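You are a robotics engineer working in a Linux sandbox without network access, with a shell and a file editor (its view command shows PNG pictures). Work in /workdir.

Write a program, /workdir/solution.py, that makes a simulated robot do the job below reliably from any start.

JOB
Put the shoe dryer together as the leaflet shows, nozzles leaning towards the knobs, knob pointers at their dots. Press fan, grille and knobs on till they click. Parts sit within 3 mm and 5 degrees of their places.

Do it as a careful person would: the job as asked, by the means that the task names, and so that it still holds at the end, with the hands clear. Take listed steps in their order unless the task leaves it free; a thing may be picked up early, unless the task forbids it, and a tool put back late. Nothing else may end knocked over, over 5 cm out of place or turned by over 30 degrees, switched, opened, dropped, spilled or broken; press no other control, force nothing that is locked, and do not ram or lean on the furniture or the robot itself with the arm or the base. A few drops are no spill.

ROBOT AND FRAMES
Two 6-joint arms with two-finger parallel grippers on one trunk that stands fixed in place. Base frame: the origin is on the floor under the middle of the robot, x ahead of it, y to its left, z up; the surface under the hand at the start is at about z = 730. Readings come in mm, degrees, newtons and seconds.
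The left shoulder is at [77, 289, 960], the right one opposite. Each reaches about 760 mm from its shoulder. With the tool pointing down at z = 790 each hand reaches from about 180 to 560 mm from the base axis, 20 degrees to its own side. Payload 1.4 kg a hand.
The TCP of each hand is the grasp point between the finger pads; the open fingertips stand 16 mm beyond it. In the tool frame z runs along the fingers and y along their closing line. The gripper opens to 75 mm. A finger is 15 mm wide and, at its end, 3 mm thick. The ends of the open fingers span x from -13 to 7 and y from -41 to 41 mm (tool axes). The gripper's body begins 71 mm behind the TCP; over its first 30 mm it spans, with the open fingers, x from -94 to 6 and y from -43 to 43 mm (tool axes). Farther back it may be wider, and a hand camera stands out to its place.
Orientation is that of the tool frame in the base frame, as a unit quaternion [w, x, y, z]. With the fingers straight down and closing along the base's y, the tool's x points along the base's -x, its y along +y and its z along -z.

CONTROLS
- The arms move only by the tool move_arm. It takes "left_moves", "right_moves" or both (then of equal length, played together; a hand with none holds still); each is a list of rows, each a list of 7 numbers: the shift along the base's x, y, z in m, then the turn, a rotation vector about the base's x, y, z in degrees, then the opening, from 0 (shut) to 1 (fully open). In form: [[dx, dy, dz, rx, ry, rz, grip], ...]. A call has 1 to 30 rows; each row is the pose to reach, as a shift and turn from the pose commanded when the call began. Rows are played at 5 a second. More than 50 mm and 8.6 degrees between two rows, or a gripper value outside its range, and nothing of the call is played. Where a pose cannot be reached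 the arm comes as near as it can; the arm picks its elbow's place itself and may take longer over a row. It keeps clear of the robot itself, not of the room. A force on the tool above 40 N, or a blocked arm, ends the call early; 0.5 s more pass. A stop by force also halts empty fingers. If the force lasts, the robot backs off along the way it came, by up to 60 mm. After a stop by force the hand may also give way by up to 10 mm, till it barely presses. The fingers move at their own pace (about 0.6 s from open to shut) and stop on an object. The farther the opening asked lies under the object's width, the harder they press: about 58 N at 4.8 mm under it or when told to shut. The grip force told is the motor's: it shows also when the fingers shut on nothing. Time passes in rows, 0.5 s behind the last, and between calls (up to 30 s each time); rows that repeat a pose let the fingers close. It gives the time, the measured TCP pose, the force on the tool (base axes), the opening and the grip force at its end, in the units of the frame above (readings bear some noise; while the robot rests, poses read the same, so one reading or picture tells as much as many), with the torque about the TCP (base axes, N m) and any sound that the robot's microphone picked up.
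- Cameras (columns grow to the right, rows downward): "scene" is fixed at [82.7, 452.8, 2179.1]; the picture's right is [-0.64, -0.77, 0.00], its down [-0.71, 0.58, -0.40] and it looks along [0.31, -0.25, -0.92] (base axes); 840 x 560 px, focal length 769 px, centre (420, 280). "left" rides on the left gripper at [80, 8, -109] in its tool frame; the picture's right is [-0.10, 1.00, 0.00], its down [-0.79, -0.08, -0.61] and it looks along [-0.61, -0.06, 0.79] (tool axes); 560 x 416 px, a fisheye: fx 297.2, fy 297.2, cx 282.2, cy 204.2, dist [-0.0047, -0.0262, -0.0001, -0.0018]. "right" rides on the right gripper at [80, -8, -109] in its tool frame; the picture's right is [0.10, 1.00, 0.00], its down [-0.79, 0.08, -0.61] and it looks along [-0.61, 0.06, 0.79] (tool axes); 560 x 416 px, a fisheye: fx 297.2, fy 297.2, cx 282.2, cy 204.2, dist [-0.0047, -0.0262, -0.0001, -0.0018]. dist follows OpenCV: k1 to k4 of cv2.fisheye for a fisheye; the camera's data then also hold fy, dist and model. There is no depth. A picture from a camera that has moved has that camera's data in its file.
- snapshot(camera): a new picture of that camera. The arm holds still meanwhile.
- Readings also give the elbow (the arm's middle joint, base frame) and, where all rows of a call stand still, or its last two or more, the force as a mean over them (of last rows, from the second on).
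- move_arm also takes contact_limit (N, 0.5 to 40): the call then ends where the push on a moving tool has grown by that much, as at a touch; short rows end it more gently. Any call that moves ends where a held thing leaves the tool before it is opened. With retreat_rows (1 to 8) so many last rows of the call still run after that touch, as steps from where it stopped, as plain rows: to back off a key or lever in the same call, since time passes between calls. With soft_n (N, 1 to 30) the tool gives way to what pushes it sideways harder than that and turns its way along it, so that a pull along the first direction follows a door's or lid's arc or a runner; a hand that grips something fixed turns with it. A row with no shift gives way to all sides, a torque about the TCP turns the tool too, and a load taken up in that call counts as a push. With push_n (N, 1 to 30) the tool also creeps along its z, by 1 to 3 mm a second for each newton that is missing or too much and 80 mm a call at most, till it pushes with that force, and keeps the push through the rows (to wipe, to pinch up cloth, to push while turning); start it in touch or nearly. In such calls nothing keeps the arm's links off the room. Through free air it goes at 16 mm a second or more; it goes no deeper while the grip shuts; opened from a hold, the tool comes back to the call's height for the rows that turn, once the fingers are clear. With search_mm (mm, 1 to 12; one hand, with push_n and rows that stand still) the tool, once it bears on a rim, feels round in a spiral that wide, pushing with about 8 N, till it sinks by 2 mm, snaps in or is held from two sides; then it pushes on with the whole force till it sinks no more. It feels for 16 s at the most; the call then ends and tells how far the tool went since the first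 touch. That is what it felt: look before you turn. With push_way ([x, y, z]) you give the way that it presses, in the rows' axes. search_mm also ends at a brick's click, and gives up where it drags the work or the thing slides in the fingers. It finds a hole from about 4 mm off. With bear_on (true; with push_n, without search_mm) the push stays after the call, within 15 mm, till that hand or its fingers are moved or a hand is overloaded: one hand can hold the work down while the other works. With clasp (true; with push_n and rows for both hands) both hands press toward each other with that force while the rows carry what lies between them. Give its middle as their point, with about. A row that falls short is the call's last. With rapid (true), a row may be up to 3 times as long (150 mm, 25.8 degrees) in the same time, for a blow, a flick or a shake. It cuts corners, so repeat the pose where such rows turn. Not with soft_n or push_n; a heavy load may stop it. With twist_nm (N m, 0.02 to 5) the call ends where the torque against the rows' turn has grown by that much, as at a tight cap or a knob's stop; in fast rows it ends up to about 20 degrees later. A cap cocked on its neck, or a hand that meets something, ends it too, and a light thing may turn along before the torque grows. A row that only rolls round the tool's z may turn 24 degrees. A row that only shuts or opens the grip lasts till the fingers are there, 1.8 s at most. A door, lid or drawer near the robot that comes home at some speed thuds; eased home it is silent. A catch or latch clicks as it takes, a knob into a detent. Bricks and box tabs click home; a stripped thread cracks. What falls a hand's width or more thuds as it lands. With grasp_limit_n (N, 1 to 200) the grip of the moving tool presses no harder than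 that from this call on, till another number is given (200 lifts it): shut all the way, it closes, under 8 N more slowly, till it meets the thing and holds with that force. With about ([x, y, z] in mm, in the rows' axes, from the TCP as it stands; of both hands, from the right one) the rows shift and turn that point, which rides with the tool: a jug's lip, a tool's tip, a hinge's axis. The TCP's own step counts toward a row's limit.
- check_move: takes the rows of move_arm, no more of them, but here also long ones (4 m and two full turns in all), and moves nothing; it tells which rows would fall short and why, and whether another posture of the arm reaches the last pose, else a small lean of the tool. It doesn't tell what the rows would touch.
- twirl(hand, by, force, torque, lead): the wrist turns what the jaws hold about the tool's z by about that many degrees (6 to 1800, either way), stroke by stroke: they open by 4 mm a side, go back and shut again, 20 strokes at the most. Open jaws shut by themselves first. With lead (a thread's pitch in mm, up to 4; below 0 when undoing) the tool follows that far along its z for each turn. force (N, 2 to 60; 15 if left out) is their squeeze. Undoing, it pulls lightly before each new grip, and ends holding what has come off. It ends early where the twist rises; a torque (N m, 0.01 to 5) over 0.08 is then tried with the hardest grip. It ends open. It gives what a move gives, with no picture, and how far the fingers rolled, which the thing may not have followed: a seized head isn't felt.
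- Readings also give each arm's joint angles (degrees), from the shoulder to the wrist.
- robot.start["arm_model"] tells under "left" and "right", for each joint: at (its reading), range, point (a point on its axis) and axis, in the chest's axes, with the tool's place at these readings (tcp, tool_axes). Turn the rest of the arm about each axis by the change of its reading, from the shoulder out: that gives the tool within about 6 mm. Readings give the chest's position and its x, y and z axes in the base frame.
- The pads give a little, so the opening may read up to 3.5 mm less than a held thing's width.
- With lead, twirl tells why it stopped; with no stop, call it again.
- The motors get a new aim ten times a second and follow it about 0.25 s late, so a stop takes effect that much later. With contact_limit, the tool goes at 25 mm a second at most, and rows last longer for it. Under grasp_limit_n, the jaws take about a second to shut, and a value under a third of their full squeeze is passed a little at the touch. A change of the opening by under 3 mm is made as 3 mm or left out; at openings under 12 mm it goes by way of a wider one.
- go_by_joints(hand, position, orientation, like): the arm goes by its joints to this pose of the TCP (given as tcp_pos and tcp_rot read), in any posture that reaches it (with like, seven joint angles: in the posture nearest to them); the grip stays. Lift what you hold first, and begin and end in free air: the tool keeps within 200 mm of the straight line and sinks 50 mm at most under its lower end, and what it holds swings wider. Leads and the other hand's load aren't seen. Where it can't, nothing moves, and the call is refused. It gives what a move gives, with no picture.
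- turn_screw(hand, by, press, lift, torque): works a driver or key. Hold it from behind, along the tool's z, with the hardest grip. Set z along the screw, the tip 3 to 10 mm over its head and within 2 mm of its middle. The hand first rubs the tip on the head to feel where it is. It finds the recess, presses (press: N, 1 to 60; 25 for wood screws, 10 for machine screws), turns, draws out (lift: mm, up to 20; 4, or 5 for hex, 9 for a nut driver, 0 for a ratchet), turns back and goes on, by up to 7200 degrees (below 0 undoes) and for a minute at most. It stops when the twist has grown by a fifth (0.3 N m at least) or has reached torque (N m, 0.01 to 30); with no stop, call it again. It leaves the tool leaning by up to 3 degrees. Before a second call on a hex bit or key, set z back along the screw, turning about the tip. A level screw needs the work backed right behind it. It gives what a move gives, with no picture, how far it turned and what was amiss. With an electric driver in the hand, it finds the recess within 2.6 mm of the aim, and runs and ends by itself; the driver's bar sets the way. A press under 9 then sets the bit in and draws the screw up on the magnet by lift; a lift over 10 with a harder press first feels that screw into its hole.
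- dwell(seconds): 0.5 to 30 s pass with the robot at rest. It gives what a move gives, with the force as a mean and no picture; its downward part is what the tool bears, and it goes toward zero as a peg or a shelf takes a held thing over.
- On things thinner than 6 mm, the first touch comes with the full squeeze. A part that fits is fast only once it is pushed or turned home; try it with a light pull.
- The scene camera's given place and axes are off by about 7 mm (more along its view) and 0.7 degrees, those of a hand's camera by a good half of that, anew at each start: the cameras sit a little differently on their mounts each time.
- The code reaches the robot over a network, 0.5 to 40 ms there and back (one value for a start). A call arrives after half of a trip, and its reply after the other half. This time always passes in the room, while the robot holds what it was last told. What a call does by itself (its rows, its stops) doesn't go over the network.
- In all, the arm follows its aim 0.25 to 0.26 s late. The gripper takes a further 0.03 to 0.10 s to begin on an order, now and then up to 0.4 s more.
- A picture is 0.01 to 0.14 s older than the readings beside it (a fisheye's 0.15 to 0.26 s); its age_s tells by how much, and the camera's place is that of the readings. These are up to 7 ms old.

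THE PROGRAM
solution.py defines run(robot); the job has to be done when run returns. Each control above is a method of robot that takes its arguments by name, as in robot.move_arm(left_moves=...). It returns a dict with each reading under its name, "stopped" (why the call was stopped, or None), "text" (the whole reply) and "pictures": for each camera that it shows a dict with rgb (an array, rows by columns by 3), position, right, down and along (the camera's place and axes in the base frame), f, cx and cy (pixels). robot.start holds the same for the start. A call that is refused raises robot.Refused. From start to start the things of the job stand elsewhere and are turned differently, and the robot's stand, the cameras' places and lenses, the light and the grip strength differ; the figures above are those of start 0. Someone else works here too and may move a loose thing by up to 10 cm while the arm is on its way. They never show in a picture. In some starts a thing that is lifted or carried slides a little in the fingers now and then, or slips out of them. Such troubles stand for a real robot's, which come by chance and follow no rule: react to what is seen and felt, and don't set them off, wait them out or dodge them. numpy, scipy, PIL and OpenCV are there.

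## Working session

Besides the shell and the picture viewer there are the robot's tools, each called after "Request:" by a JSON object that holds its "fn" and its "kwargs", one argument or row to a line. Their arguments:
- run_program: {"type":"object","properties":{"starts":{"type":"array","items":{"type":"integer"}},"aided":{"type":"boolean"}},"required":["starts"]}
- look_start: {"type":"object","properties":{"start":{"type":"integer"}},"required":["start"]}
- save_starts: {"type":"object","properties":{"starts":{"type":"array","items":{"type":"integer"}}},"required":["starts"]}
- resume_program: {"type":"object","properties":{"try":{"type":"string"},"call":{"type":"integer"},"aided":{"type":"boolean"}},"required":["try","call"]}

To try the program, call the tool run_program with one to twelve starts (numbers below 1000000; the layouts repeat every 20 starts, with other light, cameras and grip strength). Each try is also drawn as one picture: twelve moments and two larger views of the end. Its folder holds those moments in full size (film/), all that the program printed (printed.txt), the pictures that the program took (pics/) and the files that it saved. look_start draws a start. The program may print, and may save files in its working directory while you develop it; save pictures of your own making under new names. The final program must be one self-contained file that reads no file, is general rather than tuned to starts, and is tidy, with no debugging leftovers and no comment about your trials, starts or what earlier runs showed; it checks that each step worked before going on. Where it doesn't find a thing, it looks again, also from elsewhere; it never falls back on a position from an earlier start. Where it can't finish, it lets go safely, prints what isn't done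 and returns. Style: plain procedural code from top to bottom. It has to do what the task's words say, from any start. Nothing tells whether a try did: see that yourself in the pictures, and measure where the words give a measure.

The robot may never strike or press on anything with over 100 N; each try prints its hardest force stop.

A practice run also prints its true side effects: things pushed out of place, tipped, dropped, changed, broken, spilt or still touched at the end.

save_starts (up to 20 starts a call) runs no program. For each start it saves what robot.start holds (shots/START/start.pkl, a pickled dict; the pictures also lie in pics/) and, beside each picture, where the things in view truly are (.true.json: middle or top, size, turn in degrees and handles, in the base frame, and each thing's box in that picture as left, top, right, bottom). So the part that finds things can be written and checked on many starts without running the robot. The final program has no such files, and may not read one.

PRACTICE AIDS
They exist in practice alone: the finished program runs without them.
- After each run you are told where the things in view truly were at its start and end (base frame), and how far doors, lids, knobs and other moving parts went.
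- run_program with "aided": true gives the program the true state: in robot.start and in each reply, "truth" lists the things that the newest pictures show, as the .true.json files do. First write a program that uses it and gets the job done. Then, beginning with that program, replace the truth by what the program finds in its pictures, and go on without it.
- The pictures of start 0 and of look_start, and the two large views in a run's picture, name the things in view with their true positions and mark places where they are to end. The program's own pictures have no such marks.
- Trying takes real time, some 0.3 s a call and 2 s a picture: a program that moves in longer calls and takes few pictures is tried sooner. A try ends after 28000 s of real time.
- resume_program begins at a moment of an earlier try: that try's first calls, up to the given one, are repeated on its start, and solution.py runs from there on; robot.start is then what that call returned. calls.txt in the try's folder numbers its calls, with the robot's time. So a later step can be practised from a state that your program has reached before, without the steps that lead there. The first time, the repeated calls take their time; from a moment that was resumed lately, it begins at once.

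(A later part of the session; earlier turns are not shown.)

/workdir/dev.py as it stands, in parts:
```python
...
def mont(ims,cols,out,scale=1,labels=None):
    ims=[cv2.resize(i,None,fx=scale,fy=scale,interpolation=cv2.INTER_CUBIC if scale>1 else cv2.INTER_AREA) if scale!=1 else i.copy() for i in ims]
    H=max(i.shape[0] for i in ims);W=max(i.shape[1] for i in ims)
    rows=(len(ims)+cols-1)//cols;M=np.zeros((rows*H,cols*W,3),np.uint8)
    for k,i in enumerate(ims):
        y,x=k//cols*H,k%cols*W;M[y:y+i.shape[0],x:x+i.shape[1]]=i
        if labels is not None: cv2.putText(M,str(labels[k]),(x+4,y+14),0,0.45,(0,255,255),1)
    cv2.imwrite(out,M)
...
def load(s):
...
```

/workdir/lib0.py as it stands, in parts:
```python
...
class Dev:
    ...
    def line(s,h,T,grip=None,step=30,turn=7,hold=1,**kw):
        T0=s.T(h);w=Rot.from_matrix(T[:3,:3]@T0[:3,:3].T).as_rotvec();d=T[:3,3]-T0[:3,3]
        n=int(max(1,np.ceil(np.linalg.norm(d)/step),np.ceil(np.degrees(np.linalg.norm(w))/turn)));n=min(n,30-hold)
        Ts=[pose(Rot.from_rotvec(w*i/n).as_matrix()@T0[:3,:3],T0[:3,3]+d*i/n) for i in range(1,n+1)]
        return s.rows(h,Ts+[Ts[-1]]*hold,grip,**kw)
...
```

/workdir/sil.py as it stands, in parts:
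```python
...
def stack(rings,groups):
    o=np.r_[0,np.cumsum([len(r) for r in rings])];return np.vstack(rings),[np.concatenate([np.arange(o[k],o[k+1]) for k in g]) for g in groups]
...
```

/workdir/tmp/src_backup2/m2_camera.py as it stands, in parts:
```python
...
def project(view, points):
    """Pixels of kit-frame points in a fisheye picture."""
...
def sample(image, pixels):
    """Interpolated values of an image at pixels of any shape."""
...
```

```bash
cd /workdir; cat src/m08_planning.py src/m09_finding.py
```

```text
# ---------------------------------------------------------------- ways to hold the parts

BACK_OFF, LIFT = 36, 32
TIP, TIP_HALF = 16, 5.8
PAD = shift(z=8)
ALL_ROUND = range(-180, 180, 5)


def grasps_at(seat, yaws, pitches, depths):
    """Tool poses about a seat on the part: the fingertips go so deep past it; pitch lowers the camera's side."""
    return [seat @ rot(Z, yaw) @ rot(Y, -pitch) @ DOWN @ shift(z=depth - TIP)
            for yaw in yaws for pitch in pitches for depth in depths]


def post_grasps(floor, top):
    """Grasps all round a post, with the fingertips just above the floor that it stands on."""
    poses = []
    for pitch in range(-45, 56, 5):
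        tips = floor + 1 + TIP_HALF * abs(np.sin(np.radians(pitch)))
        depth = (top - tips) / 2 / np.cos(np.radians(pitch))
        poses += grasps_at(shift(z=(top + tips) / 2), range(0, 360, 15), [pitch], [depth])
    return poses


def stem_grasps(seats, depths=(-3, 9)):
    return [pose for seat in seats for pose in grasps_at(seat, range(0, 360, 90), ALL_ROUND, depths)]


def finger_contact(points, grasp):
    """The openings to meet the points and to pass them, how wide the pads bear, and how far back they are clear."""
    x, y, z = carry(inv(grasp), points).T
    front, back, inner = (np.interp(-z, -FINGER_Z, sizes) for sizes in (FINGER_FRONT, FINGER_BACK, FINGER_INNER))
    outside = np.max([z - TIP, x - front, back - x], 0)
    halves, centres, spans = [], [], []
    for side in (1, -1):
        reach = np.where(outside < 0, side * y - inner, -99)
        patch = np.column_stack([x, z])[reach > reach.max() - 0.6]
        halves.append(reach.max())
        centres.append(patch.mean(0))
        spans.append(np.sqrt(patch.var(0).sum()))
    sound = min(halves) > 4 and np.ptp(halves) < 2 and norm(centres[0] - centres[1]) < 6 and centres[0][1] > -8
    between = outside < 0.5
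    return sum(halves), 2 * np.abs(y[between]).max(initial=0) + 13, min(spans) * sound, TIP + 16 - z[between].min(initial=0)


def grasp_table(kind, poses, symmetry):
    """Arrays of the sound grasps; those alike but for a turn that leaves the part the same are of one family."""
    shape, poses = SHAPES[kind], np.array(poses)
    turns = rot(Z, np.arange(0, 360, symmetry))[:, None] @ poses
    plain = turns[np.argmax(turns[..., :2, Y] @ [0.97, 0.11] + 0.01 * turns[..., :2, X] @ [0.9, 0.1], 0), np.arange(len(poses))]
    _, first, family = np.unique(np.round(plain.reshape(-1, 16), 2) + 0.0, axis=0, return_index=True, return_inverse=True)
    width, gape, span, back = np.array([finger_contact(shape['skin'], pose) for pose in poses[first]])[family].T
    keep = (span > 1.5) & (gape < 62) & (sphere_clearance(poses, HAND_SPHERES, shape['solids']) > 4)
    steepness = angle_between(poses[:, :3, Z], -UP)
    return {'poses': poses[keep], 'width': width[keep], 'gape': np.ceil(gape[keep] / 3) * 3, 'family': family[keep],
            'back': np.maximum(back[keep], BACK_OFF), 'cost': np.maximum(np.log(6.5 / span[keep]), 0) + back[keep] / 150, 'slant': steepness[keep] / 90}


def all_grasps():
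    seats = {kind: [shift(z=z) for z in (8, *np.linspace(31, length - 10, count))]
             for kind, length, count in (('long duct', 103, 5), ('short duct', 78, 4))}
    seats['nozzle'] = [shift(z=8), shift(z=29)] + [shift(x, 0, z) @ rot(Y, -lean) for x, z, lean, *_ in NOZZLE_SECTIONS[2:5]]
    knob = grasps_at(shift(z=10), range(0, 360, 15), range(-140, 141, 10), (3.5, 6.5))
    poses = {'fan wheel': (post_grasps(14, 25), 15), 'dust filter': (post_grasps(3.2, 13.7), 15),
             'grille': (post_grasps(12.5, 27), 15), 'heat knob': (knob, 360), 'timer knob': (knob, 360),
             'cartridge': (stem_grasps([shift(z=z) for z in (14, 27, 37)], (0, 3.5, 8)), 180),
             'long duct': (stem_grasps(seats['long duct']), 180), 'short duct': (stem_grasps(seats['short duct']), 180),
             'nozzle': (stem_grasps(seats['nozzle']), 360)}
    return {kind: grasp_table(kind, *entry) for kind, entry in poses.items()}


GRASPS = all_grasps()
SKEWS = [(np.hypot(1.5 * tilt, twist), PAD @ rot(X, tilt) @ rot(Z, twist) @ inv(PAD))
         for tilt in (0, -10, 10, -20, 20) for twist in (0, -14, 14, -28, 28)]


def gape_for(table, skew):
    return np.minimum(table['gape'] + 3 * (skew // 7), FULL_OPENING)


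def lift_from(pose):
    """How far a part is to be raised from this pose to come free."""
    return max(LIFT, 16 - pose[Z, 3]) if distance_to(BASE, pose[:3, 3]) < 0 else LIFT


def grasp_costs(arm, kind, pose, solids, skew=SKEWS[0], among=True):
    """For each grasp of a part at this pose: how tight it is for the arm, from 0 up; infinite if it can't be made."""
    table, own = GRASPS[kind], moved(pose, SHAPES[kind]['solids'])
    tools, gapes = pose @ table['poses'] @ skew[1], gape_for(table, skew[0])
    stations = np.stack([tools, tools @ shift(z=-table['back']), shift(z=lift_from(pose)) @ tools,
                         tools @ shift(z=-table['back'] / 3)])
    use = np.flatnonzero((tools[:, Z, Z] < 0.3) & among)
    room = joint_room(arm, stations[:3, use]).min(0)
    use, ease = use[room > 2], (np.minimum(room[room > 2], 20) / 20) ** 0.5
    for station in stations[:3]:
        hand = arm_clearance(arm, joints_for(arm, station[use]), HAND_SPHERES, solids, 20)
        use, ease = use[hand > 2], np.minimum(ease, (np.abs(hand) / 20) ** 0.6)[hand > 2]
    solids = around(solids, pose[:3, 3])
    for gape in np.unique(gapes[use]):
        fingers, alike = gripper_spheres(gape)[:-len(HAND_SPHERES)], gapes[use] == gape
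        for station in stations:
            tips = sphere_clearance(station[use[alike]], fingers, solids + (own if skew[0] else []), 6)
            ease[alike] = np.minimum(ease[alike], (np.maximum(tips - 0.3, 0) / 5.7) ** 0.35)
            alike &= ease > 0
    costs = np.full(len(tools), np.inf)
    costs[use[ease > 0]] = skew[0] / 25 - np.log(ease[ease > 0])
    return costs


def rough_costs(arm, kind, pose, among):
    """A quick lower bound of grasp_costs, from the arm's reach alone."""
    costs = np.full(len(among), np.inf)
    room = joint_room(arm, pose @ GRASPS[kind]['poses'][among])
    costs[among] = np.where(room > 2, -0.5 * np.log(np.clip(room, 2, 20) / 20), np.inf)
    return costs


# ---------------------------------------------------------------- the places

def place(pose, depth=0, clicks=False, cost=0.0, rest=None):
    """Where a part is put and how far it goes in there; rest is where it lies once it is let go."""
    return {'pose': pose, 'depth': depth, 'clicks': clicks, 'cost': cost, 'rest': pose if rest is None else rest}


def leaflet_steps():
    """The leaflet's steps in their order: a kind of part and its places."""
    rear, front = SOCKETS[:2], SOCKETS[2:]
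    return [('fan wheel', [place(shift(WELL_X, 0, -38.5), 13.5, True)]),
            ('dust filter', [place(shift(WELL_X, 0, -10), 10)]),
            ('grille', [place(shift(WELL_X, 0, -5.8), 5.8, True)]),
            ('cartridge', [place(shift(*at, -28), 28) for at in SLOTS]),
            ('heat knob', [place(shift(*SHAFTS['heat knob'], 0.5), 9.5, True)]),
            ('timer knob', [place(shift(*SHAFTS['timer knob'], 0.5), 9.5, True)]),
            ('long duct', [place(shift(*at, -SPIGOT), SPIGOT) for at in SOCKETS]),
            ('short duct', [place(shift(*at, 103 - 2 * SPIGOT), SPIGOT) for at in rear]),
            ('nozzle', [place(shift(*at, 181 - 3 * SPIGOT), SPIGOT) for at in rear]
             + [place(shift(*at, 103 - 2 * SPIGOT), SPIGOT) for at in front])]


def resting_ways(kind):
    """How a part may be set down on the board: its turn as it is let go, its turn at rest, and the cost."""
    upright, flat, on_edge = np.eye(4), rot(X, 90), rot(Y, 90)
    if kind.endswith('duct'):
        return [(upright, upright, 0.3), (flat, flat, 0.1), (on_edge, on_edge, 0)]
    if kind.endswith('knob'):
        turns = [rot(Z, yaw) for yaw in range(0, 360, 90)]
        return ([(upright, upright, 0)] + [(rot(Y, 35) @ turn, turn, 0.4) for turn in turns]
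                + [(on_edge @ turn, on_edge @ turn, 0.8) for turn in turns])
    if kind == 'nozzle':
        return [(upright, upright, 0.7)] + [(turn, turn, 0.2) for turn in (rot(Y, -69), flat, rot(X, -90))]
    return [(upright, upright, 0.2)] + [(flat, flat, 0)] * (kind == 'cartridge')


def set_down(kind, turn):
    """The pose of a part so turned, with its middle over the origin and its lowest point on the board."""
    points = carry(turn, SHAPES[kind]['skin'])
    return shift(*-(points.min(0) + points.max(0))[:2] / 2, BOARD - points[:, Z].min()) @ turn


def spare_places(kind, solids, random):
    """Places on the board and in its holders where a part can be put down to take a new grip."""
    x, y = np.mgrid[-165:100:15, -360:361:15].reshape(2, -1)
    spots = np.column_stack([x, y, 0 * x + BOARD + 10])
    room = np.min([distance_to(body, spots) for body in solids if not any(body is ground for ground in GROUND)], 0)
    room, chosen = np.minimum(room, 75) + random.random(len(room)), []
    while len(chosen) < 10 and room.max() > 28:
        chosen.append(spots[room.argmax()])
        room[norm(spots - chosen[-1], axis=1) < 70] = 0
    yaws = [0] if kind in ('fan wheel', 'dust filter', 'grille') else range(0, 360, 30)
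    ways = [(set_down(kind, put), set_down(kind, rest), cost) for put, rest, cost in resting_ways(kind)]
    places = [place(at @ put, cost=cost, rest=at @ rest) for put, rest, cost in ways for x, y, _ in chosen
              for at in shift(x, y) @ rot(Z, np.array(yaws) + random.uniform(0, 30))]
    if kind.endswith('duct') or kind == 'nozzle':
        places += [place(shift(*at, HOLDER_TOP - SPIGOT) @ rot(Z, yaw), SPIGOT, cost=0.2) for at in HOLDERS for yaw in (0, 180)]
    return places


# ---------------------------------------------------------------- planning the moves

def has_room(kind, spot, solids):
    """Whether a part can be lowered into a spare place without meeting anything."""
    poses = shift(z=np.array([spot['depth'] + 6.0, 40, 60])) @ spot['pose']
    return sphere_clearance(poses, SHAPES[kind]['spheres'], solids).min() > 4


def taking_costs(world, part, skews, solids):
    """For each arm and grasp: the cost of taking the part where it is, and the skew that gives it."""
    table = GRASPS[part['kind']]
    costs = np.full((len(world['arms']), len(skews), len(table['poses'])), np.inf)
    for k, arm in enumerate(world['arms']):
        if arm['held'] is part:
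            away = gap(inv(arm['in hand']) @ PAD, table['poses'] @ PAD)
            away = norm(away[:, :3], axis=1) / 4 + norm(away[:, 3:], axis=1) / 4
            costs[k, 0] = np.where(away < away.min() + 1.5, away - away.min(), np.inf)
        elif not any(other['held'] is part for other in world['arms']):
            costs[k] = [grasp_costs(arm, part['kind'], part['pose'], solids[k], skew) for skew in skews]
        for tool in part.get('missed by ' + arm['name'], []):
            away = gap(tool, part['pose'] @ table['poses'])
            costs[k] += 2.5 * np.exp(-(norm(away[:, :3], axis=1) / 25) ** 2 - (norm(away[:, 3:], axis=1) / 20) ** 2)
    return costs.min(1), costs.argmin(1)


def finishing_costs(world, kind, goal, solids):
    """For each arm and grasp: the cost of fitting the part with it; more if it failed before or hides a pointer."""
    table = GRASPS[kind]
    costs = np.array([grasp_costs(arm, kind, goal['pose'], solids[k]) for k, arm in enumerate(world['arms'])])
    for k, arm in enumerate(world['arms']):
        if kind.endswith('knob'):
            eyes = (table['poses'] @ arm['mount'])[:, :3, 3] - [0, 0, KNOB_OUTLINE[1][1]]
            costs[k] += 8 * np.maximum(0.6 - unit(eyes)[:, Z], 0)
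        for grasp in goal.get('missed by ' + arm['name'], []):
            costs[k] += 0.4 + 1.5 * np.exp(-(norm(gap(grasp, table['poses'])[:, 3:], axis=1) / 35) ** 2)
    return costs + table['slant'] ** 2


def family_least(table, costs):
    """For each grasp, the least of the costs (last axis) within its family."""
    least = np.full((table['family'].max() + 1,) + costs.shape[:-1], np.inf)
    np.minimum.at(least, table['family'], np.moveaxis(costs, -1, 0))
    return np.moveaxis(least[table['family']], 0, -1)


def cheapest_chain(table, taking, putting, finishing, aside):
    """The cheapest chain of moves from station 0 to the goal, as its cost and (arm, grasp, station, grasp) of each.

    taking and putting hold costs by station, arm and grasp; the goal counts as station 0 of putting.
    """
    onward, layers = np.where(np.arange(len(taking)) == 0, 0, np.inf), []
    putting = np.concatenate([finishing[None], putting[1:]])
    for moves_before in (3, 2, 1, 0):
        onward[0] = np.inf if aside and not moves_before else 0
        ends = putting + onward[:, None, None]
        totals = taking + 1 + table['cost'] + family_least(table, ends.min(0))
        layers.append((ends, totals))
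        onward = totals.min((1, 2))
    station, chain = 0, []
    for ends, totals in layers[::-1]:
        arm, grasp = np.unravel_index(totals[station].argmin(), totals.shape[1:])
        kin = np.where(table['family'] == table['family'][grasp], ends[:, arm], np.inf)
        station, partner = np.unravel_index(kin.argmin(), kin.shape)
        chain.append((arm, grasp, station, partner))
        if station == 0:
            break
    return onward[0], chain


def plan_moves(world, part, goal, thorough, aside=False, later=(), without=()):
    """The cost of getting a part to its goal, and the first move; thorough also tries skewed grasps and new grips.

    aside: the first move is to a spare place. later: solids that will be in the way after the first move.
    """
    kind, arms, table = part['kind'], world['arms'], GRASPS[part['kind']]
    solids = [obstacles(world, arm, [part, *without]) for arm in arms]
    spots = [goal] + (spare_places(kind, solids[0] + list(later), world['random']) if thorough else [])
    skews = SKEWS if thorough else SKEWS[:1]
    taking, putting = np.full((2, len(spots), len(arms), len(table['poses'])), np.inf, np.float32)
    taking[0], skew_of = taking_costs(world, part, skews, solids)
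    if np.isinf(taking[0]).all():
        return np.inf, None
    finishing, clear = finishing_costs(world, kind, goal, solids), {}
    for n, spot in list(enumerate(spots))[1:]:
        for costs, pose in ((putting, spot['pose']), (taking, spot['rest'])):
            key = np.round(pose[Z], 1).tobytes()
            if key not in clear:
                clear[key] = sphere_clearance(shift(*-pose[:2, 3]) @ pose @ table['poses'], gripper_spheres(45), GROUND) > 0
            same = costs is taking and spot['rest'] is spot['pose']
            costs[n] = putting[n] if same else [rough_costs(arm, kind, pose, clear[key]) for arm in arms]
        putting[n] += spot['cost']
    checked = {0}
    while True:
        cost, chain = cheapest_chain(table, taking, putting, finishing, aside)
        unchecked = {station for _, _, station, _ in chain} - checked
        if not np.isfinite(cost) or len(checked) > 120:
            return np.inf, None
        if not unchecked:
            break
        for n in unchecked:
            checked.add(n)
            for k, arm in enumerate(arms):
                for costs, pose, more in ((putting, spots[n]['pose'], []), (taking, spots[n]['rest'], list(later))):
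                    among = np.isfinite(costs[n, k]) & has_room(kind, spots[n], solids[k] + list(later))
                    costs[n, k] = grasp_costs(arm, kind, pose, solids[k] + more, among=among)
            putting[n] += spots[n]['cost']
    k, grasp, station, partner = chain[0]
    turn = table['poses'][partner] @ inv(table['poses'][grasp])
    skew, skewing = skews[skew_of[k, grasp]]
    return cost, {'part': part, 'arm': arms[k], 'goal': goal, 'last': station == 0, 'skewing': skewing,
                  'chain': [(k, g, spots[n]) for k, g, n, _ in chain], 'checked': len(checked), 'skew': skew, 'slant': table['slant'][grasp] * 90,  # DBG
                  'grasp': table['poses'][grasp], 'last grasp': table['poses'][partner], 'width': table['width'][grasp],
                  'gape': gape_for(table, skew)[grasp], 'back': table['back'][grasp], 'room': table['gape'][grasp],
                  'to': dict(spots[station], pose=spots[station]['pose'] @ turn, rest=spots[station]['rest'] @ turn)}
# ---------------------------------------------------------------- keeping track of the parts

HOLDING = np.array([1.0, 0.8, 1.0, 0.6, 0.8, 0.6])
SLIPPING = np.array([5.0, 1.0, 5.0, 1.0, 12.0, 1.0])


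def note(*words):  # DBG
    pass  # DBG


def screens_of(world, part):
    return FIXTURES + loose_solids(world, [part])


def middle_of(part):
    return carry(part['pose'], SHAPES[part['kind']]['middle'])


def missing_parts(world):
    kinds = [part['kind'] for part in world['parts']]
    return {kind: COUNTS.get(kind, 1) - kinds.count(kind) for kind in SHAPES if kinds.count(kind) < COUNTS.get(kind, 1)}


def forget(world, part):
    world['parts'] = [other for other in world['parts'] if other is not part]


def views_of_area(world, region, count, earlier=()):
    x, y = np.meshgrid(*(np.linspace(low, high, int((high - low) / 40) + 2) for low, high in region.T[:2]))
    points = np.column_stack([x.ravel(), y.ravel(), np.full(x.size, -40)])
    points[distance_to(BASE, points) < 0, Z] = 10
    return look_from(world, choose_views(world, world['arms'], points, (260, 360), count, [view['pose'] for view in earlier]))


def views_of_part(world, part, count, earlier=()):
    points = carry(part['pose'], SHAPES[part['kind']]['inside'][:14])
    points[:, Z] = np.where(distance_to(BASE, points) < 1, 2, points[:, Z])
    arms = [arm for arm in world['arms'] if arm['held'] is None]
    return look_from(world, choose_views(world, arms, points, (200, 280), count, [view['pose'] for view in earlier], [part]))


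def look_closer(world, part, views=()):
    """Look at a part from more sides and put its pose right. If it doesn't show there, it is forgotten."""
    views = list(views)
    for count in (3 - min(len(views), 1), 2):
        views += views_of_part(world, part, count, views)
        kinds = [kind for kind in missing_parts(world) if kind.endswith('duct') and part['kind'].endswith('duct')]
        guesses = [(kind, part['pose']) for kind in dict.fromkeys([part['kind']] + kinds)]
        finding = best_reading(views, guesses, screens_of(world, part), world['random']) if views else part
        note('closer', views[-1] if views else None, finding['kind'], finding['pose'], gap(part['pose'], finding['pose']), finding['quality'], len(views))  # DBG
        if finding['quality'] > BEYOND_DOUBT:
            break
    if finding['quality'] > SURE_ENOUGH:
        part.update(finding, confirmed=True)
        return True
    forget(world, part)
    return False


def add_parts(world, views, region):
    """Add the missing parts that the views show in a region, and make sure of the doubtful ones."""
    findings = find_parts(views, missing_parts(world), region, loose_solids(world), world['random'])
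    for finding in findings:
        note('found', None, finding['kind'], None, middle_of(finding), finding['pose'][Z, Z], finding['quality'])  # DBG
        if finding['quality'] > BEYOND_DOUBT and finding['kind'] in missing_parts(world):
            world['parts'].append(finding)
    doubtful = [finding for finding in findings if finding['quality'] <= BEYOND_DOUBT]
    for k, finding in enumerate(doubtful):
        if finding['kind'] in missing_parts(world):
            world['parts'].append(finding)
            world['unseen'] += [body for other in doubtful[k + 1:] for body in moved(other['pose'], SHAPES[other['kind']]['solids'])]
            look_closer(world, finding, showing(views, middle_of(finding))[:4])
            world['unseen'] = []


def look_for_missing(world, near=None):
    """Search for the missing parts: round a point, if one is given, and then on the whole table."""
    regions = [(WHOLE_TABLE, 14)] * 2
    if near is not None:
        regions.insert(0, (np.clip(near + np.array([[-170, -170, -999], [170, 170, 999]]), *WHOLE_TABLE), 7))
    views = []
    for region, count in regions:
        if missing_parts(world):
            views += views_of_area(world, region + [[50, 50, 0], [-50, -50, 0]], count, views)
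            add_parts(world, views, region)


def find_again(world, part, views=()):
    """Find a part that isn't quite where it was thought to be."""
    if not look_closer(world, part, views):
        look_for_missing(world, middle_of(part))


def survey(world):
    """Calibrate both arms against the base, and find the leaflet and the parts. False if the base doesn't show."""
    world['unseen'] = [solid(0, 0, 600, 900, TABLE, 50), solid(450, 330, 300, 330, TABLE, 330)]
    first, second = world['arms']
    for arm in world['arms']:
        follow(world, arm, [parking(arm)])
    if not find_kit(world, first):
        return False
    second['kit guess'] = inv(first['stand'])
    set_calibration(second, second['calibration'])
    if not find_kit(world, second):
        return False
    for arm in world['arms']:
        set_opening(world, arm, 0)
    views = views_of_area(world, np.array([[-190, -470], [290, 470]]), 22)
    for arm in world['arms']:
        own = [view for view in views if view['arm'] is arm]
        while not own:
            own = look_from(world, choose_views(world, [arm], np.array([[-50, 200.0 * arm['side'], BOARD]]), (260, 360), 2))
        colour = np.median(np.vstack([board_colours(view) for view in own]), 0)
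        arm['tint'] = colour / colour[1]
    for _ in range(2):
        for view in views:
            label_hues(view, view['arm']['tint'], world['leaflet'])
        world['leaflet'] = world['leaflet'] or find_leaflet(views, world['random'])
    world['unseen'] = []
    add_parts(world, views, WHOLE_TABLE)
    look_for_missing(world)
    return True


def check_part(world, arm, part):
    """Look at a part from where the hand is about to take it, and refine its pose. False if it is elsewhere."""
    view, before = look(world, arm), part['pose']
    prior = inv(inv(part['information'] + spread(10, 15)) + inv(spread(1, 1.5)))
    finding = match([view], part['kind'], before, screens_of(world, part), (4, 3, 2, 1.5), prior)
    note('check', view, part['kind'], finding['pose'], gap(before, finding['pose']), finding['fit'], finding['quality'])  # DBG
    if finding['quality'] < (0.1 if part.pop('confirmed', False) else 0.3):
        find_again(world, part)
        return False
    part.update(pose=finding['pose'], information=finding['information'] + prior)
    if part['kind'].endswith('knob'):
        read_marks([view], part)
    return norm(gap(before, part['pose'])[3:]) < 10


def check_load(world, arm):
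    """Look at the part in the fingers and refine how it is held, allowing for a slip. Gives the picture's fit."""
    view, part = look(world, arm), arm['held']
    tool, kind = view['pose'] @ inv(arm['mount']), part['kind']
    lever = np.eye(6)
    lever[:3, 3:] = np.radians(np.cross(np.eye(3), carry(arm['in hand'], SHAPES[kind]['middle']) - PAD[:3, 3])).T
    lever = np.kron(np.eye(2), tool[:3, :3]) @ lever
    firm, loose = (inv(lever @ np.diag(np.square(play)) @ lever.T) for play in (HOLDING, SLIPPING))
    screens = screens_of(world, part)
    best = match([view], kind, tool @ arm['in hand'], screens, (5, 4, 3, 2, 1.5, 1.5), firm)
    slips = [nudge(PAD, step) @ inv(PAD) for step in world['random'].normal(0, SLIPPING, (14, 6)) * [1, 0, 1, 0, 1, 0]]
    slipped = best_of([match([view], kind, tool @ slip @ arm['in hand'], screens, (9, 7, 5, 4, 3, 2, 1.5), loose)
                       for slip in [np.eye(4)] + slips])
    note('load', view, kind, best['pose'], gap(arm['in hand'], inv(tool) @ best['pose']), best['fit'], best['quality'], 'slip', slipped['quality'], gap(arm['in hand'], inv(tool) @ slipped['pose']), view['anchored'])  # DBG
    best = slipped if slipped['quality'] > 1.15 * best['quality'] + 0.08 else best
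    if best['fit'] > 0.15:
        part['pose'] = best['pose']
        arm['in hand'] = inv(tool) @ (read_marks([view], part) if kind.endswith('knob') else part)['pose']
    return best['fit']


def is_off(part, pose, mm=2.5, degrees=4):
    """Whether the part is away from this pose, but for turns that leave it the same."""
    error = gap(pose @ shift(*SHAPES[part['kind']]['middle']), part['pose'] @ shift(*SHAPES[part['kind']]['middle']))
    period = SHAPES[part['kind']]['period']
    ahead = inv(pose) @ part['pose']
    twist = (np.degrees(np.arctan2(ahead[Y, X], ahead[X, X])) + period / 2) % period - period / 2
    return norm(error[:3]) > mm or max(angle_between(ahead[:3, Z], UP), abs(twist)) > degrees


def check_seat(world, part, goal, views):
    """Whether the views, or more from other sides, show the part at home in its place."""
    for count in (0, 2, 2):
        views = views + (views_of_part(world, part, count, views) if count else [])
        prior = spread((1.5, 1.5, 5), 2.5)
        findings = [match(views, part['kind'], shift(z=z) @ goal['pose'], screens_of(world, part), prior=prior)
                    for z in np.arange(0, goal['depth'] + 2, 4.0)]
        findings[0]['quality'] += 0.05
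        best = best_of(findings)
        note('seat', views[-1], part['kind'], best['pose'], gap(goal['pose'], best['pose']), best['fit'], [f['quality'] * 10 for f in findings])  # DBG
        if best['quality'] > 0.3 and not is_off(best, goal['pose']):
            part['pose'] = goal['pose']
            return True
    part['pose'] = best['pose']
    if not look_closer(world, part, views):
        look_for_missing(world, middle_of(part))
        return False
    return not is_off(part, goal['pose'])
```

```bash
cd /workdir; cat src/m10_handling.py src/m11_job.py; cat rec.py tv.py
```

```text
# ---------------------------------------------------------------- taking and putting

HOVER = 4
FEELING_FORCE = 4
ENTERED = 2.6


def load_pose(arm):
    return tool_now(arm) @ arm['in hand']


def still_held(world, arm):
    """Whether the fingers still have their part; if not, it is looked for below them."""
    if arm['held'] is not None and arm['width'] < 5:
        part, arm['held'] = arm['held'], None
        note('LOST', None, part['kind'], None, load_pose(arm)[:3, 3])  # DBG
        forget(world, part)
        straight(world, arm, shift(z=30) @ tool_now(arm))
        look_for_missing(world, load_pose(arm)[:3, 3])
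    return arm['held'] is not None


def let_go(world, arm, move):
    """Loosen the fingers, so that the part comes to rest between them, then open them and draw the hand back."""
    for opening in (arm['width'] + 6, max(move['room'], arm['width'] + 12)):
        set_opening(world, arm, opening)
    arm['held'] = None
    straight(world, arm, tool_now(arm) @ shift(z=-move['back']), 8)


def take(world, move):
    """Pick a part up. True if it is in the fingers."""
    arm, part, grasp = move['arm'], move['part'], move['grasp']
    use_arm(world, arm)
    set_opening(world, arm, move['gape'])
    tool = part['pose'] @ grasp @ move['skewing']
    if travel(world, arm, joints_for(arm, tool @ shift(z=-move['back']))):
        if not check_part(world, arm, part):
            return False
        tool = part['pose'] @ grasp @ move['skewing']
        if straight(world, arm, tool @ shift(z=-9), 9) and settle(world, arm, tool, -tool[:3, Z], 0.8):
            x, _, z, _, pitch, _ = gap(PAD, inv(tool_now(arm)) @ tool @ PAD)
            set_opening(world, arm, 0)
            note('shut', None, part['kind'], None, arm['width'], move['width'], [x, z, pitch], arm['force'])  # DBG
            if -6.5 < arm['width'] - move['width'] < 5:
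                arm['held'], arm['in hand'] = part, PAD @ shift(x, 0, z) @ rot(Y, pitch) @ inv(PAD) @ inv(grasp)
                straight(world, arm, shift(z=lift_from(part['pose'])) @ tool, 6)
                if still_held(world, arm):
                    check_load(world, arm)
                return arm['held'] is part
        set_opening(world, arm, move['gape'])
        straight(world, arm, tool @ shift(z=-move['back']))
    note('MISSED', None, part['kind'], None)  # DBG
    part.setdefault('missed by ' + arm['name'], []).append(tool)
    find_again(world, part)
    return False


def bear(world, arm, pose, force, heading=(0, 0, 0), rows=4):
    """Send the held part to a pose, leaning so that it bears there with this force (N).

    heading: the way that it is to move, against which the joints' friction is made up for.
    """
    tool = pose @ inv(arm['in hand'])
    joints = joints_near(arm, tool)
    ahead = np.clip((joints_near(arm, shift(*np.multiply(4, heading)) @ tool) - joints) / 0.3, -1, 1)
    aim = joints + leaning(arm, joints, force, pose[:3, 3]) + SLACK * ahead
    return play(world, arm, np.linspace(arm['aim'], aim, rows + 1)[1:], True) and arm['width'] > 5


def ease_off(world, arm):
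    bear(world, arm, load_pose(arm), 0 * UP)


def feel_in(world, arm, spot, strokes):
    """Slide the held part to and fro on the rim till it sinks, and follow it down. Gives how far it went in."""
    rim, centre, drag = spot['pose'][Z, 3] + spot['depth'], np.zeros(3), 0.3 * FEELING_FORCE
    depth, end, stalls = rim - load_pose(arm)[Z, 3], np.zeros(3), 0
    for stroke in range(strokes + 8):
        if depth > spot['depth'] - 1.8 or stalls > 4 or (stroke >= strokes and depth < ENTERED):
            break
        angle = np.radians(204 * stroke + 7 * strokes)
        way = np.array([np.cos(angle), np.sin(angle), 0])
        aim = shift(*centre[:2], max(spot['depth'] - (depth + 6 if depth > ENTERED else 1), -1)) @ spot['pose']
        if depth > ENTERED and not stalls:
            going = bear(world, arm, aim, -FEELING_FORCE * UP, -UP, 3)
        else:
            radius = 1.5 if depth > ENTERED else min(2.2 + 0.15 * stroke, 4.2)
            going = bear(world, arm, shift(*radius * way) @ aim, drag * way - FEELING_FORCE * UP, way, 5)
            last, end = end, gap(spot['pose'], load_pose(arm))[:3] * [1, 1, 0]
            if stroke and rim - load_pose(arm)[Z, 3] < ENTERED:
                centre = np.clip(centre - 0.15 * (last + end), -5, 5)
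                drag = np.clip(drag + 0.08 * (radius - (end - last) @ way / 2), 0, 0.6 * FEELING_FORCE)
        before, depth = depth, rim - load_pose(arm)[Z, 3]
        note('  stroke', None, stroke, None, depth, gap(spot['pose'], load_pose(arm))[[0, 1, 3, 4]], arm['force'], drag, centre[:2])  # DBG
        stalls = stalls + 1 if ENTERED < before and depth < before + 0.8 else 0
        if not going:
            break
    return depth


def hover(world, arm, spot, height):
    """Hold the part so high above a place, going by pictures of both. False if the arm is stopped."""
    for _ in range(2):
        check_load(world, arm)
        tool = shift(z=spot['depth'] + height) @ spot['pose'] @ inv(arm['in hand'])
        far = norm(gap(tool_now(arm), tool)) > 12
        if joint_room(arm, tool) < 0 or (far and not straight(world, arm, shift(z=6) @ tool, 6)) or not settle(world, arm, tool):
            return False
    return True


def insert(world, arm, spot):
    """Get the held part into its hole or onto its shaft. True if it went in."""
    for strokes in (10, 16, 17, 18, 19):
        if not hover(world, arm, spot, HOVER):
            return False
        on_rim = shift(z=spot['depth'] - 1) @ spot['pose']
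        bear(world, arm, on_rim, 0 * UP, -UP, 3)
        bear(world, arm, on_rim, -FEELING_FORCE * UP, -UP, 3)
        note('landed', None, arm['held']['kind'], None, gap(on_rim, load_pose(arm)), arm['force'])  # DBG
        if load_pose(arm)[Z, 3] > on_rim[Z, 3] - 4:
            look(world, arm)
            note('loaded', None, arm['held']['kind'], None, gap(on_rim, load_pose(arm)))  # DBG
        depth = feel_in(world, arm, spot, strokes)
        if depth > ENTERED and arm['width'] > 5:
            return True
        ease_off(world, arm)
        if arm['width'] < 5 or not straight(world, arm, shift(z=12) @ tool_now(arm), 4):
            return False
    return False


def set_pointer(world, arm, spot):
    """Turn the knob on its shaft till the pointer shows at its dot. True if it does."""
    for _ in range(5):
        check_load(world, arm)
        error = gap(spot['pose'], load_pose(arm))[5]
        note('pointer', None, arm['held']['kind'], None, error, arm['held']['pointer seen'])  # DBG
        if arm['held']['pointer seen'] and abs(error) < 1.5:
            return True
        bear(world, arm, spot['pose'] @ rot(Z, -0.3 * np.sign(error)), -2 * UP, rows=3 + int(abs(error) / 5))
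    return False


def press_home(world, arm, spot):
    """Press the held part down, harder and harder, till it clicks. True if it did."""
    for hardest in (26, 30, 33):
        for force in range(8, 41, 3):
            if 'snap' in world['heard'] or arm['force'][Z] > hardest - 1.5:
                break
            going = bear(world, arm, spot['pose'], -force * UP, -UP, 3)
            note('  press', None, force, None, gap(spot['pose'], load_pose(arm)), arm['force'], world['heard'])  # DBG
            if not going:
                break
        bear(world, arm, spot['pose'], 0 * UP, rows=8)
        if 'snap' in world['heard']:
            return True
        grip_anew(world, arm, spot)
        if arm['held']['kind'].endswith('knob') and not set_pointer(world, arm, spot):
            break
    return False


def grip_anew(world, arm, spot):
    """Loosen the fingers, so that the part rights itself in its place, and grip it there."""
    ease_off(world, arm)
    set_opening(world, arm, arm['width'] + 9)
    settle(world, arm, shift(z=1) @ spot['pose'] @ inv(arm['in hand']), within=0.8)
    set_opening(world, arm, 0)


def put(world, move):
    """Bring the held part to its place and let it go there. False if it is still in the fingers, or lost."""
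    arm, part, spot = move['arm'], move['part'], move['to']
    above = shift(z=max(lift_from(spot['pose']), spot['depth'] + 18)) @ spot['pose'] @ inv(arm['in hand'])
    if joint_room(arm, above) < 0 or not travel(world, arm, joints_for(arm, above)):
        return False
    world['heard'] = []
    if spot['depth']:
        done = insert(world, arm, spot)
        if done and spot['clicks']:
            if load_pose(arm)[Z, 3] > spot['pose'][Z, 3] + 3.5:
                grip_anew(world, arm, spot)
            done = (not part['kind'].endswith('knob') or set_pointer(world, arm, spot)) and press_home(world, arm, spot)
    else:
        done = hover(world, arm, spot, HOVER) and bear(world, arm, shift(z=-1) @ spot['pose'], -1.5 * UP, -UP)
    if not done:
        straight(world, arm, above, 6)
        return False
    ease_off(world, arm)
    let_go(world, arm, move)
    part.update(pose=spot['rest'], information=spread(3, 3))
    return True
# ---------------------------------------------------------------- the job

EASY = 3.5


def spare_parts(world, kind=None):
    return [part for part in world['parts'] if 'home' not in part and kind in (None, part['kind'])]


def carry_out(world, move):
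    """Take a part and put it down again, at its goal or, where that fails, at a spare place."""
    arm, part, goal = move['arm'], move['part'], move['goal']
    note('MOVE', None, part['kind'], None, arm['name'], middle_of(part), part['pose'][Z, Z], 'to', move['to']['pose'][:3, 3], move['to']['pose'][Z, Z], 'skew', move['skew'], 'slant', move['slant'], len(move['chain']), len(getattr(world['robot'], 'log', [])), time.time() - world['t0'])  # DBG
    if not take(world, move):
        return
    for _ in range(4):
        if put(world, move):
            views = [look(world, arm)]
            if not move['last']:
                find_again(world, part, views)
            elif check_seat(world, part, move['to'], views) or goal['clicks']:
                part['home'] = goal['part'] = move['to']
            return
        note('NOT PUT', None, part['kind'], None)  # DBG
        if not still_held(world, arm):
            return
        if move['last']:
            goal.setdefault('missed by ' + arm['name'], []).append(move['last grasp'])
        check_load(world, arm)
        move = plan_moves(world, part, goal, True)[1] or move
    put_back(world, arm, move)


def put_back(world, arm, move):
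    """Lower the held part onto a free spot of the board, as it is held, and let it go there."""
    part = arm['held']
    solids = obstacles(world, arm, [part])
    spots = [place(shift(*spot['pose'][:2, 3]) @ rot(Z, yaw) @ set_down(part['kind'], frame(part['pose'][:3, :3], 0)))
             for spot in spare_places('grille', solids, world['random']) for yaw in range(-90, 91, 30)]
    tools = np.array([spot['pose'] for spot in spots]) @ inv(arm['in hand'])
    room = np.minimum(joint_room(arm, tools), joint_room(arm, shift(z=LIFT) @ tools))
    room[room > 0] = np.minimum(room[room > 0], arm_clearance(arm, joints_for(arm, tools[room > 0]), load_spheres(arm), solids) + 9)
    if not any(put(world, dict(move, to=spots[k])) for k in np.argsort(-room)[:4] if still_held(world, arm)):
        let_go(world, arm, move)
    find_again(world, part)


def next_move(world, kind, places):
    """The first move towards the first of the places, with the parts shared out among them in the easiest way."""
    parts = spare_parts(world, kind)
    plans = [[plan_moves(world, part, goal, False) for part in parts] for goal in places[:len(parts)]]
    chosen = linear_sum_assignment([[min(cost, 2 * EASY) for cost, _ in row] for row in plans])[1][0]
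    cost, move = plans[0][chosen]
    for part in parts[chosen:] + parts[:chosen]:
        if cost < EASY or (move is not None and part is not parts[chosen]):
            break
        cost, move = min([(cost, move), plan_moves(world, part, places[0], True)], key=lambda plan: plan[0])
    note('plan', None, kind, None, cost, [c for c, _ in plans[0]])  # DBG
    return move


def clearing_move(world, kind, goal):
    """A move that gets another part out of the way of one of this kind; None if there is none."""
    goals = {kind: places[-1] for kind, places in leaflet_steps()}
    for part in spare_parts(world, kind):
        near = sorted(spare_parts(world), key=lambda other: norm(middle_of(other) - middle_of(part)))[1:5]
        for count in range(1, len(near) + 1):
            if plan_moves(world, part, goal, True, without=near[:count])[1] is not None:
                for other in near[:count][::-1]:
                    keep_free = [solid(*middle_of(part)[:2], 90, 90, TABLE, 0, 90)]
                    move = plan_moves(world, other, goals[other['kind']], True, True, keep_free)[1]
                    if move is not None:
                        return move
    return None


def fetch_early(world, steps):
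    """Move to spare places those parts that the growing dryer would bar the way to."""
    built = []
    for kind, places in steps:
        built += [body for goal in places[:-1] for body in moved(goal['pose'], SHAPES[kind]['solids'])]
        for part in spare_parts(world, kind):
            def ease(extra, skews):
                solids = [obstacles(world, arm, [part]) + extra for arm in world['arms']]
                return np.min(taking_costs(world, part, skews, solids)[0] + GRASPS[kind]['cost'])

            if ease(built, SKEWS[:1]) > 1.5 and ease(built, SKEWS) > ease([], SKEWS) + 0.7:
                note('early', None, kind, None, middle_of(part))  # DBG
                move = plan_moves(world, part, places[-1], True, True, built)[1]
                if move is not None:
                    carry_out(world, move)
        built += moved(places[-1]['pose'], SHAPES[kind]['solids'])


def fill_places(world, kind, places):
    """Fit parts of a kind into the places, one after the other. True if all are filled."""
    for _ in range(10 * len(places)):
        empty = [goal for goal in places if 'part' not in goal]
        if empty and not spare_parts(world, kind):
            look_for_missing(world)
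        if not empty or not spare_parts(world, kind):
            break
        move = next_move(world, kind, empty) or clearing_move(world, kind, empty[0])
        if move is None:
            note('NO PLAN', None, kind, None)  # DBG
            for part in spare_parts(world, kind):
                find_again(world, part)
            if 'looked again' in empty[0]:
                break
            empty[0]['looked again'] = True
        else:
            carry_out(world, move)
    return all('part' in goal for goal in places)


def assemble(world):
    """Go through the leaflet's steps; gives the kinds of parts that are not fitted."""
    steps = leaflet_steps()
    fetch_early(world, steps)
    for k, (kind, places) in enumerate(steps):
        if not fill_places(world, kind, places):
            return [kind for kind, _ in steps[k:]]
    return []


def run(robot):
    world = new_world(robot)
    left_out = assemble(world) if survey(world) else list(SHAPES)
    for arm in world['arms']:
        park(world, arm)
    print('Not fitted: ' + ', '.join(left_out) if left_out else 'The shoe dryer is put together.')
"""dev: recording proxy for the robot"""
import pickle,time,cv2,numpy as np
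class Rec:
    def __init__(s,robot):
        s.r=robot;s.start=robot.start;s.Refused=robot.Refused;s.log=[('start',{},robot.start)]
    def __getattr__(s,n):
        f=getattr(s.r,n)
        def g(**kw):
            r=f(**kw);s.log.append((n,kw,{k:v for k,v in r.items() if k!='pictures'}));return r
        return g
    def save(s,**extra):pickle.dump(dict(log=s.log,**extra),open('log.pkl','wb'))
"""tv.py run idx... : tiles of recorded fits (and raw crops with -r, full with -f)"""
from dev import *
run=glob.glob(f'runs/{sys.argv[1]}*')[0] if '/' not in sys.argv[1] else sys.argv[1];T=pickle.load(open(run+'/tiles.pkl','rb'));ims=[];lab=[]
size=int(([a[2:] for a in sys.argv if a.startswith('-s')]+[330])[0]);cols=int(([a[2:] for a in sys.argv if a.startswith('-c')]+[4])[0])
for i in [int(a) for a in sys.argv[2:] if a[0]!='-']:
    tag,kind,pose,v=T[i];v=full_view(v)
    if '-f' in sys.argv:ims.append(bgr(v));lab.append(i);continue
    ims.append(tile2(v,kind,pose,size));lab.append(f'{i} {tag}')
    if '-r' in sys.argv:
        al=project(v,carry(pose,SHAPES[kind]['inside']));c=np.clip((al.max(0)+al.min(0))/2,0,[559,415]);w=int(min((al.max(0)-al.min(0)).max(),300)*.65)+5
        ims.append(cv2.resize(cv2.getRectSubPix(bgr(v),(2*w,2*w),(float(c[0]),float(c[1]))),(size,size),interpolation=cv2.INTER_CUBIC));lab.append('')
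mont(ims,cols,'tmp/v.png',labels=lab)
```

```bash
cd /workdir; cat > t33.py <<'E'
from dev import *
ims=[];lab=[]
for s in range(20):
    im=cv2.imread(f'shots/{s}/pics/000_scene.png') if glob.glob(f'shots/{s}/pics/000_scene.png') else cv2.imread(sorted(glob.glob(f'shots/{s}/pics/*scene.png'))[0])
    ims.append(im);lab.append(s)
mont(ims,5,'tmp/v.png',scale=0.42,labels=lab)
E
python3 t33.py; ls shots/0/pics; cat shots/0/pics/*scene.json
```

```text
000_left.json
000_left.png
000_left.true.json
000_right.json
000_right.png
000_right.true.json
000_scene.json
000_scene.png
000_scene.true.json
{"position": [82.7, 452.8, 2179.1], "right": [-0.6352, -0.7724, 0.0], "down": [-0.7085, 0.5827, -0.3981], "along": [0.3075, -0.2529, -0.9173], "f": 769.3, "cx": 420.0, "cy": 280.0, "age_s": 0.105}
```

View /workdir/tmp/v.png

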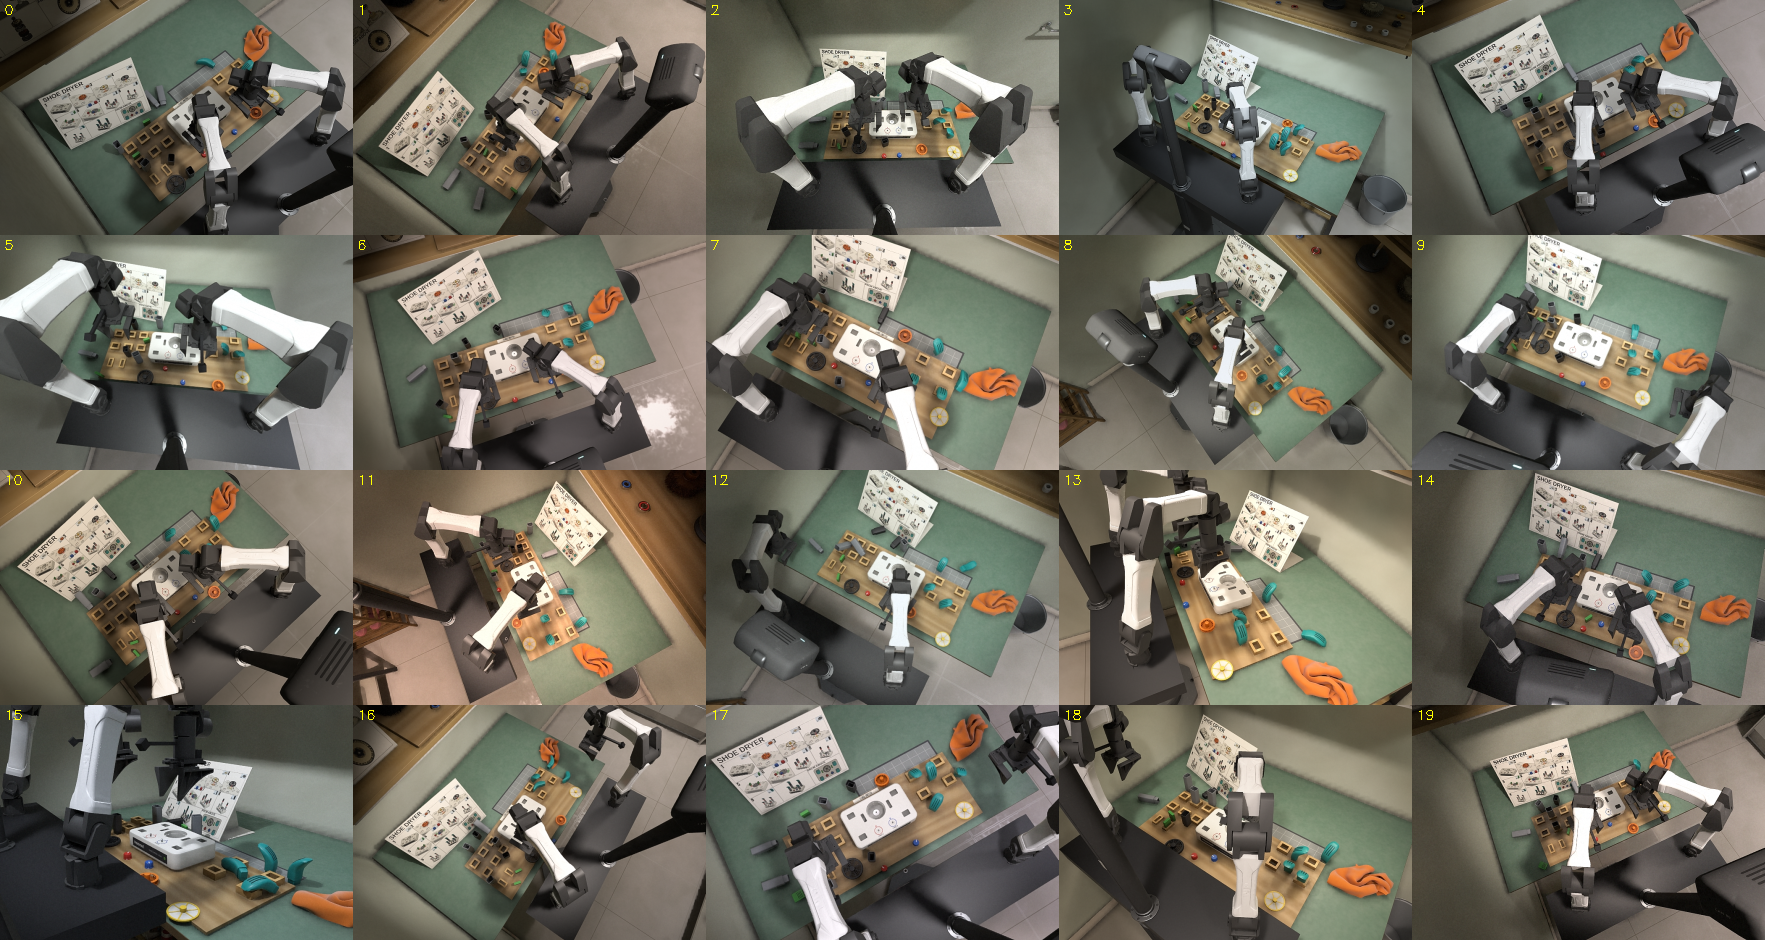

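```bash
cd /workdir; cat > t34.py <<'E'
from dev import *
ims=[];lab=[]
for s in [int(a) for a in sys.argv[1:]]:
    d=load(s)
    x,y=np.meshgrid(np.arange(700,-400,-2.5),np.arange(850,-850,-2.5),indexing='ij')
    P=np.stack([x,y,0*x+TABLE],-1);st=[]
    for v in d['views']:
        px=project(v,P);ok=(sample(v['open'],px)>.99)
        loc=(P-v['pose'][:3,3])@v['pose'][:3,:3];ok&=loc[...,2]>0
        st.append(np.where(ok[...,None],sample(v['rgb'],px),np.nan))
    m=np.nan_to_num(np.nanmedian(np.array(st),0));im=np.ascontiguousarray(np.clip(m*1.3,0,255).astype(np.uint8)[...,::-1])
    for k in range(-800,801,100):
        cv2.line(im,(int((850-k)/2.5),0),(int((850-k)/2.5),8),(0,255,255),1);cv2.putText(im,str(k//100),(int((850-k)/2.5)-5,22),0,.35,(0,255,255))
    for k in range(-300,701,100):
        cv2.line(im,(0,int((700-k)/2.5)),(8,int((700-k)/2.5)),(0,255,255),1);cv2.putText(im,str(k//100),(10,int((700-k)/2.5)+4),0,.35,(0,255,255))
    ims.append(im);lab.append(f"      {s} {d['origin'][:2]}")
mont(ims,2,'tmp/v.png',labels=lab)
E
python3 -W ignore t34.py 5 9 12 3
```

```text
(no output)
```

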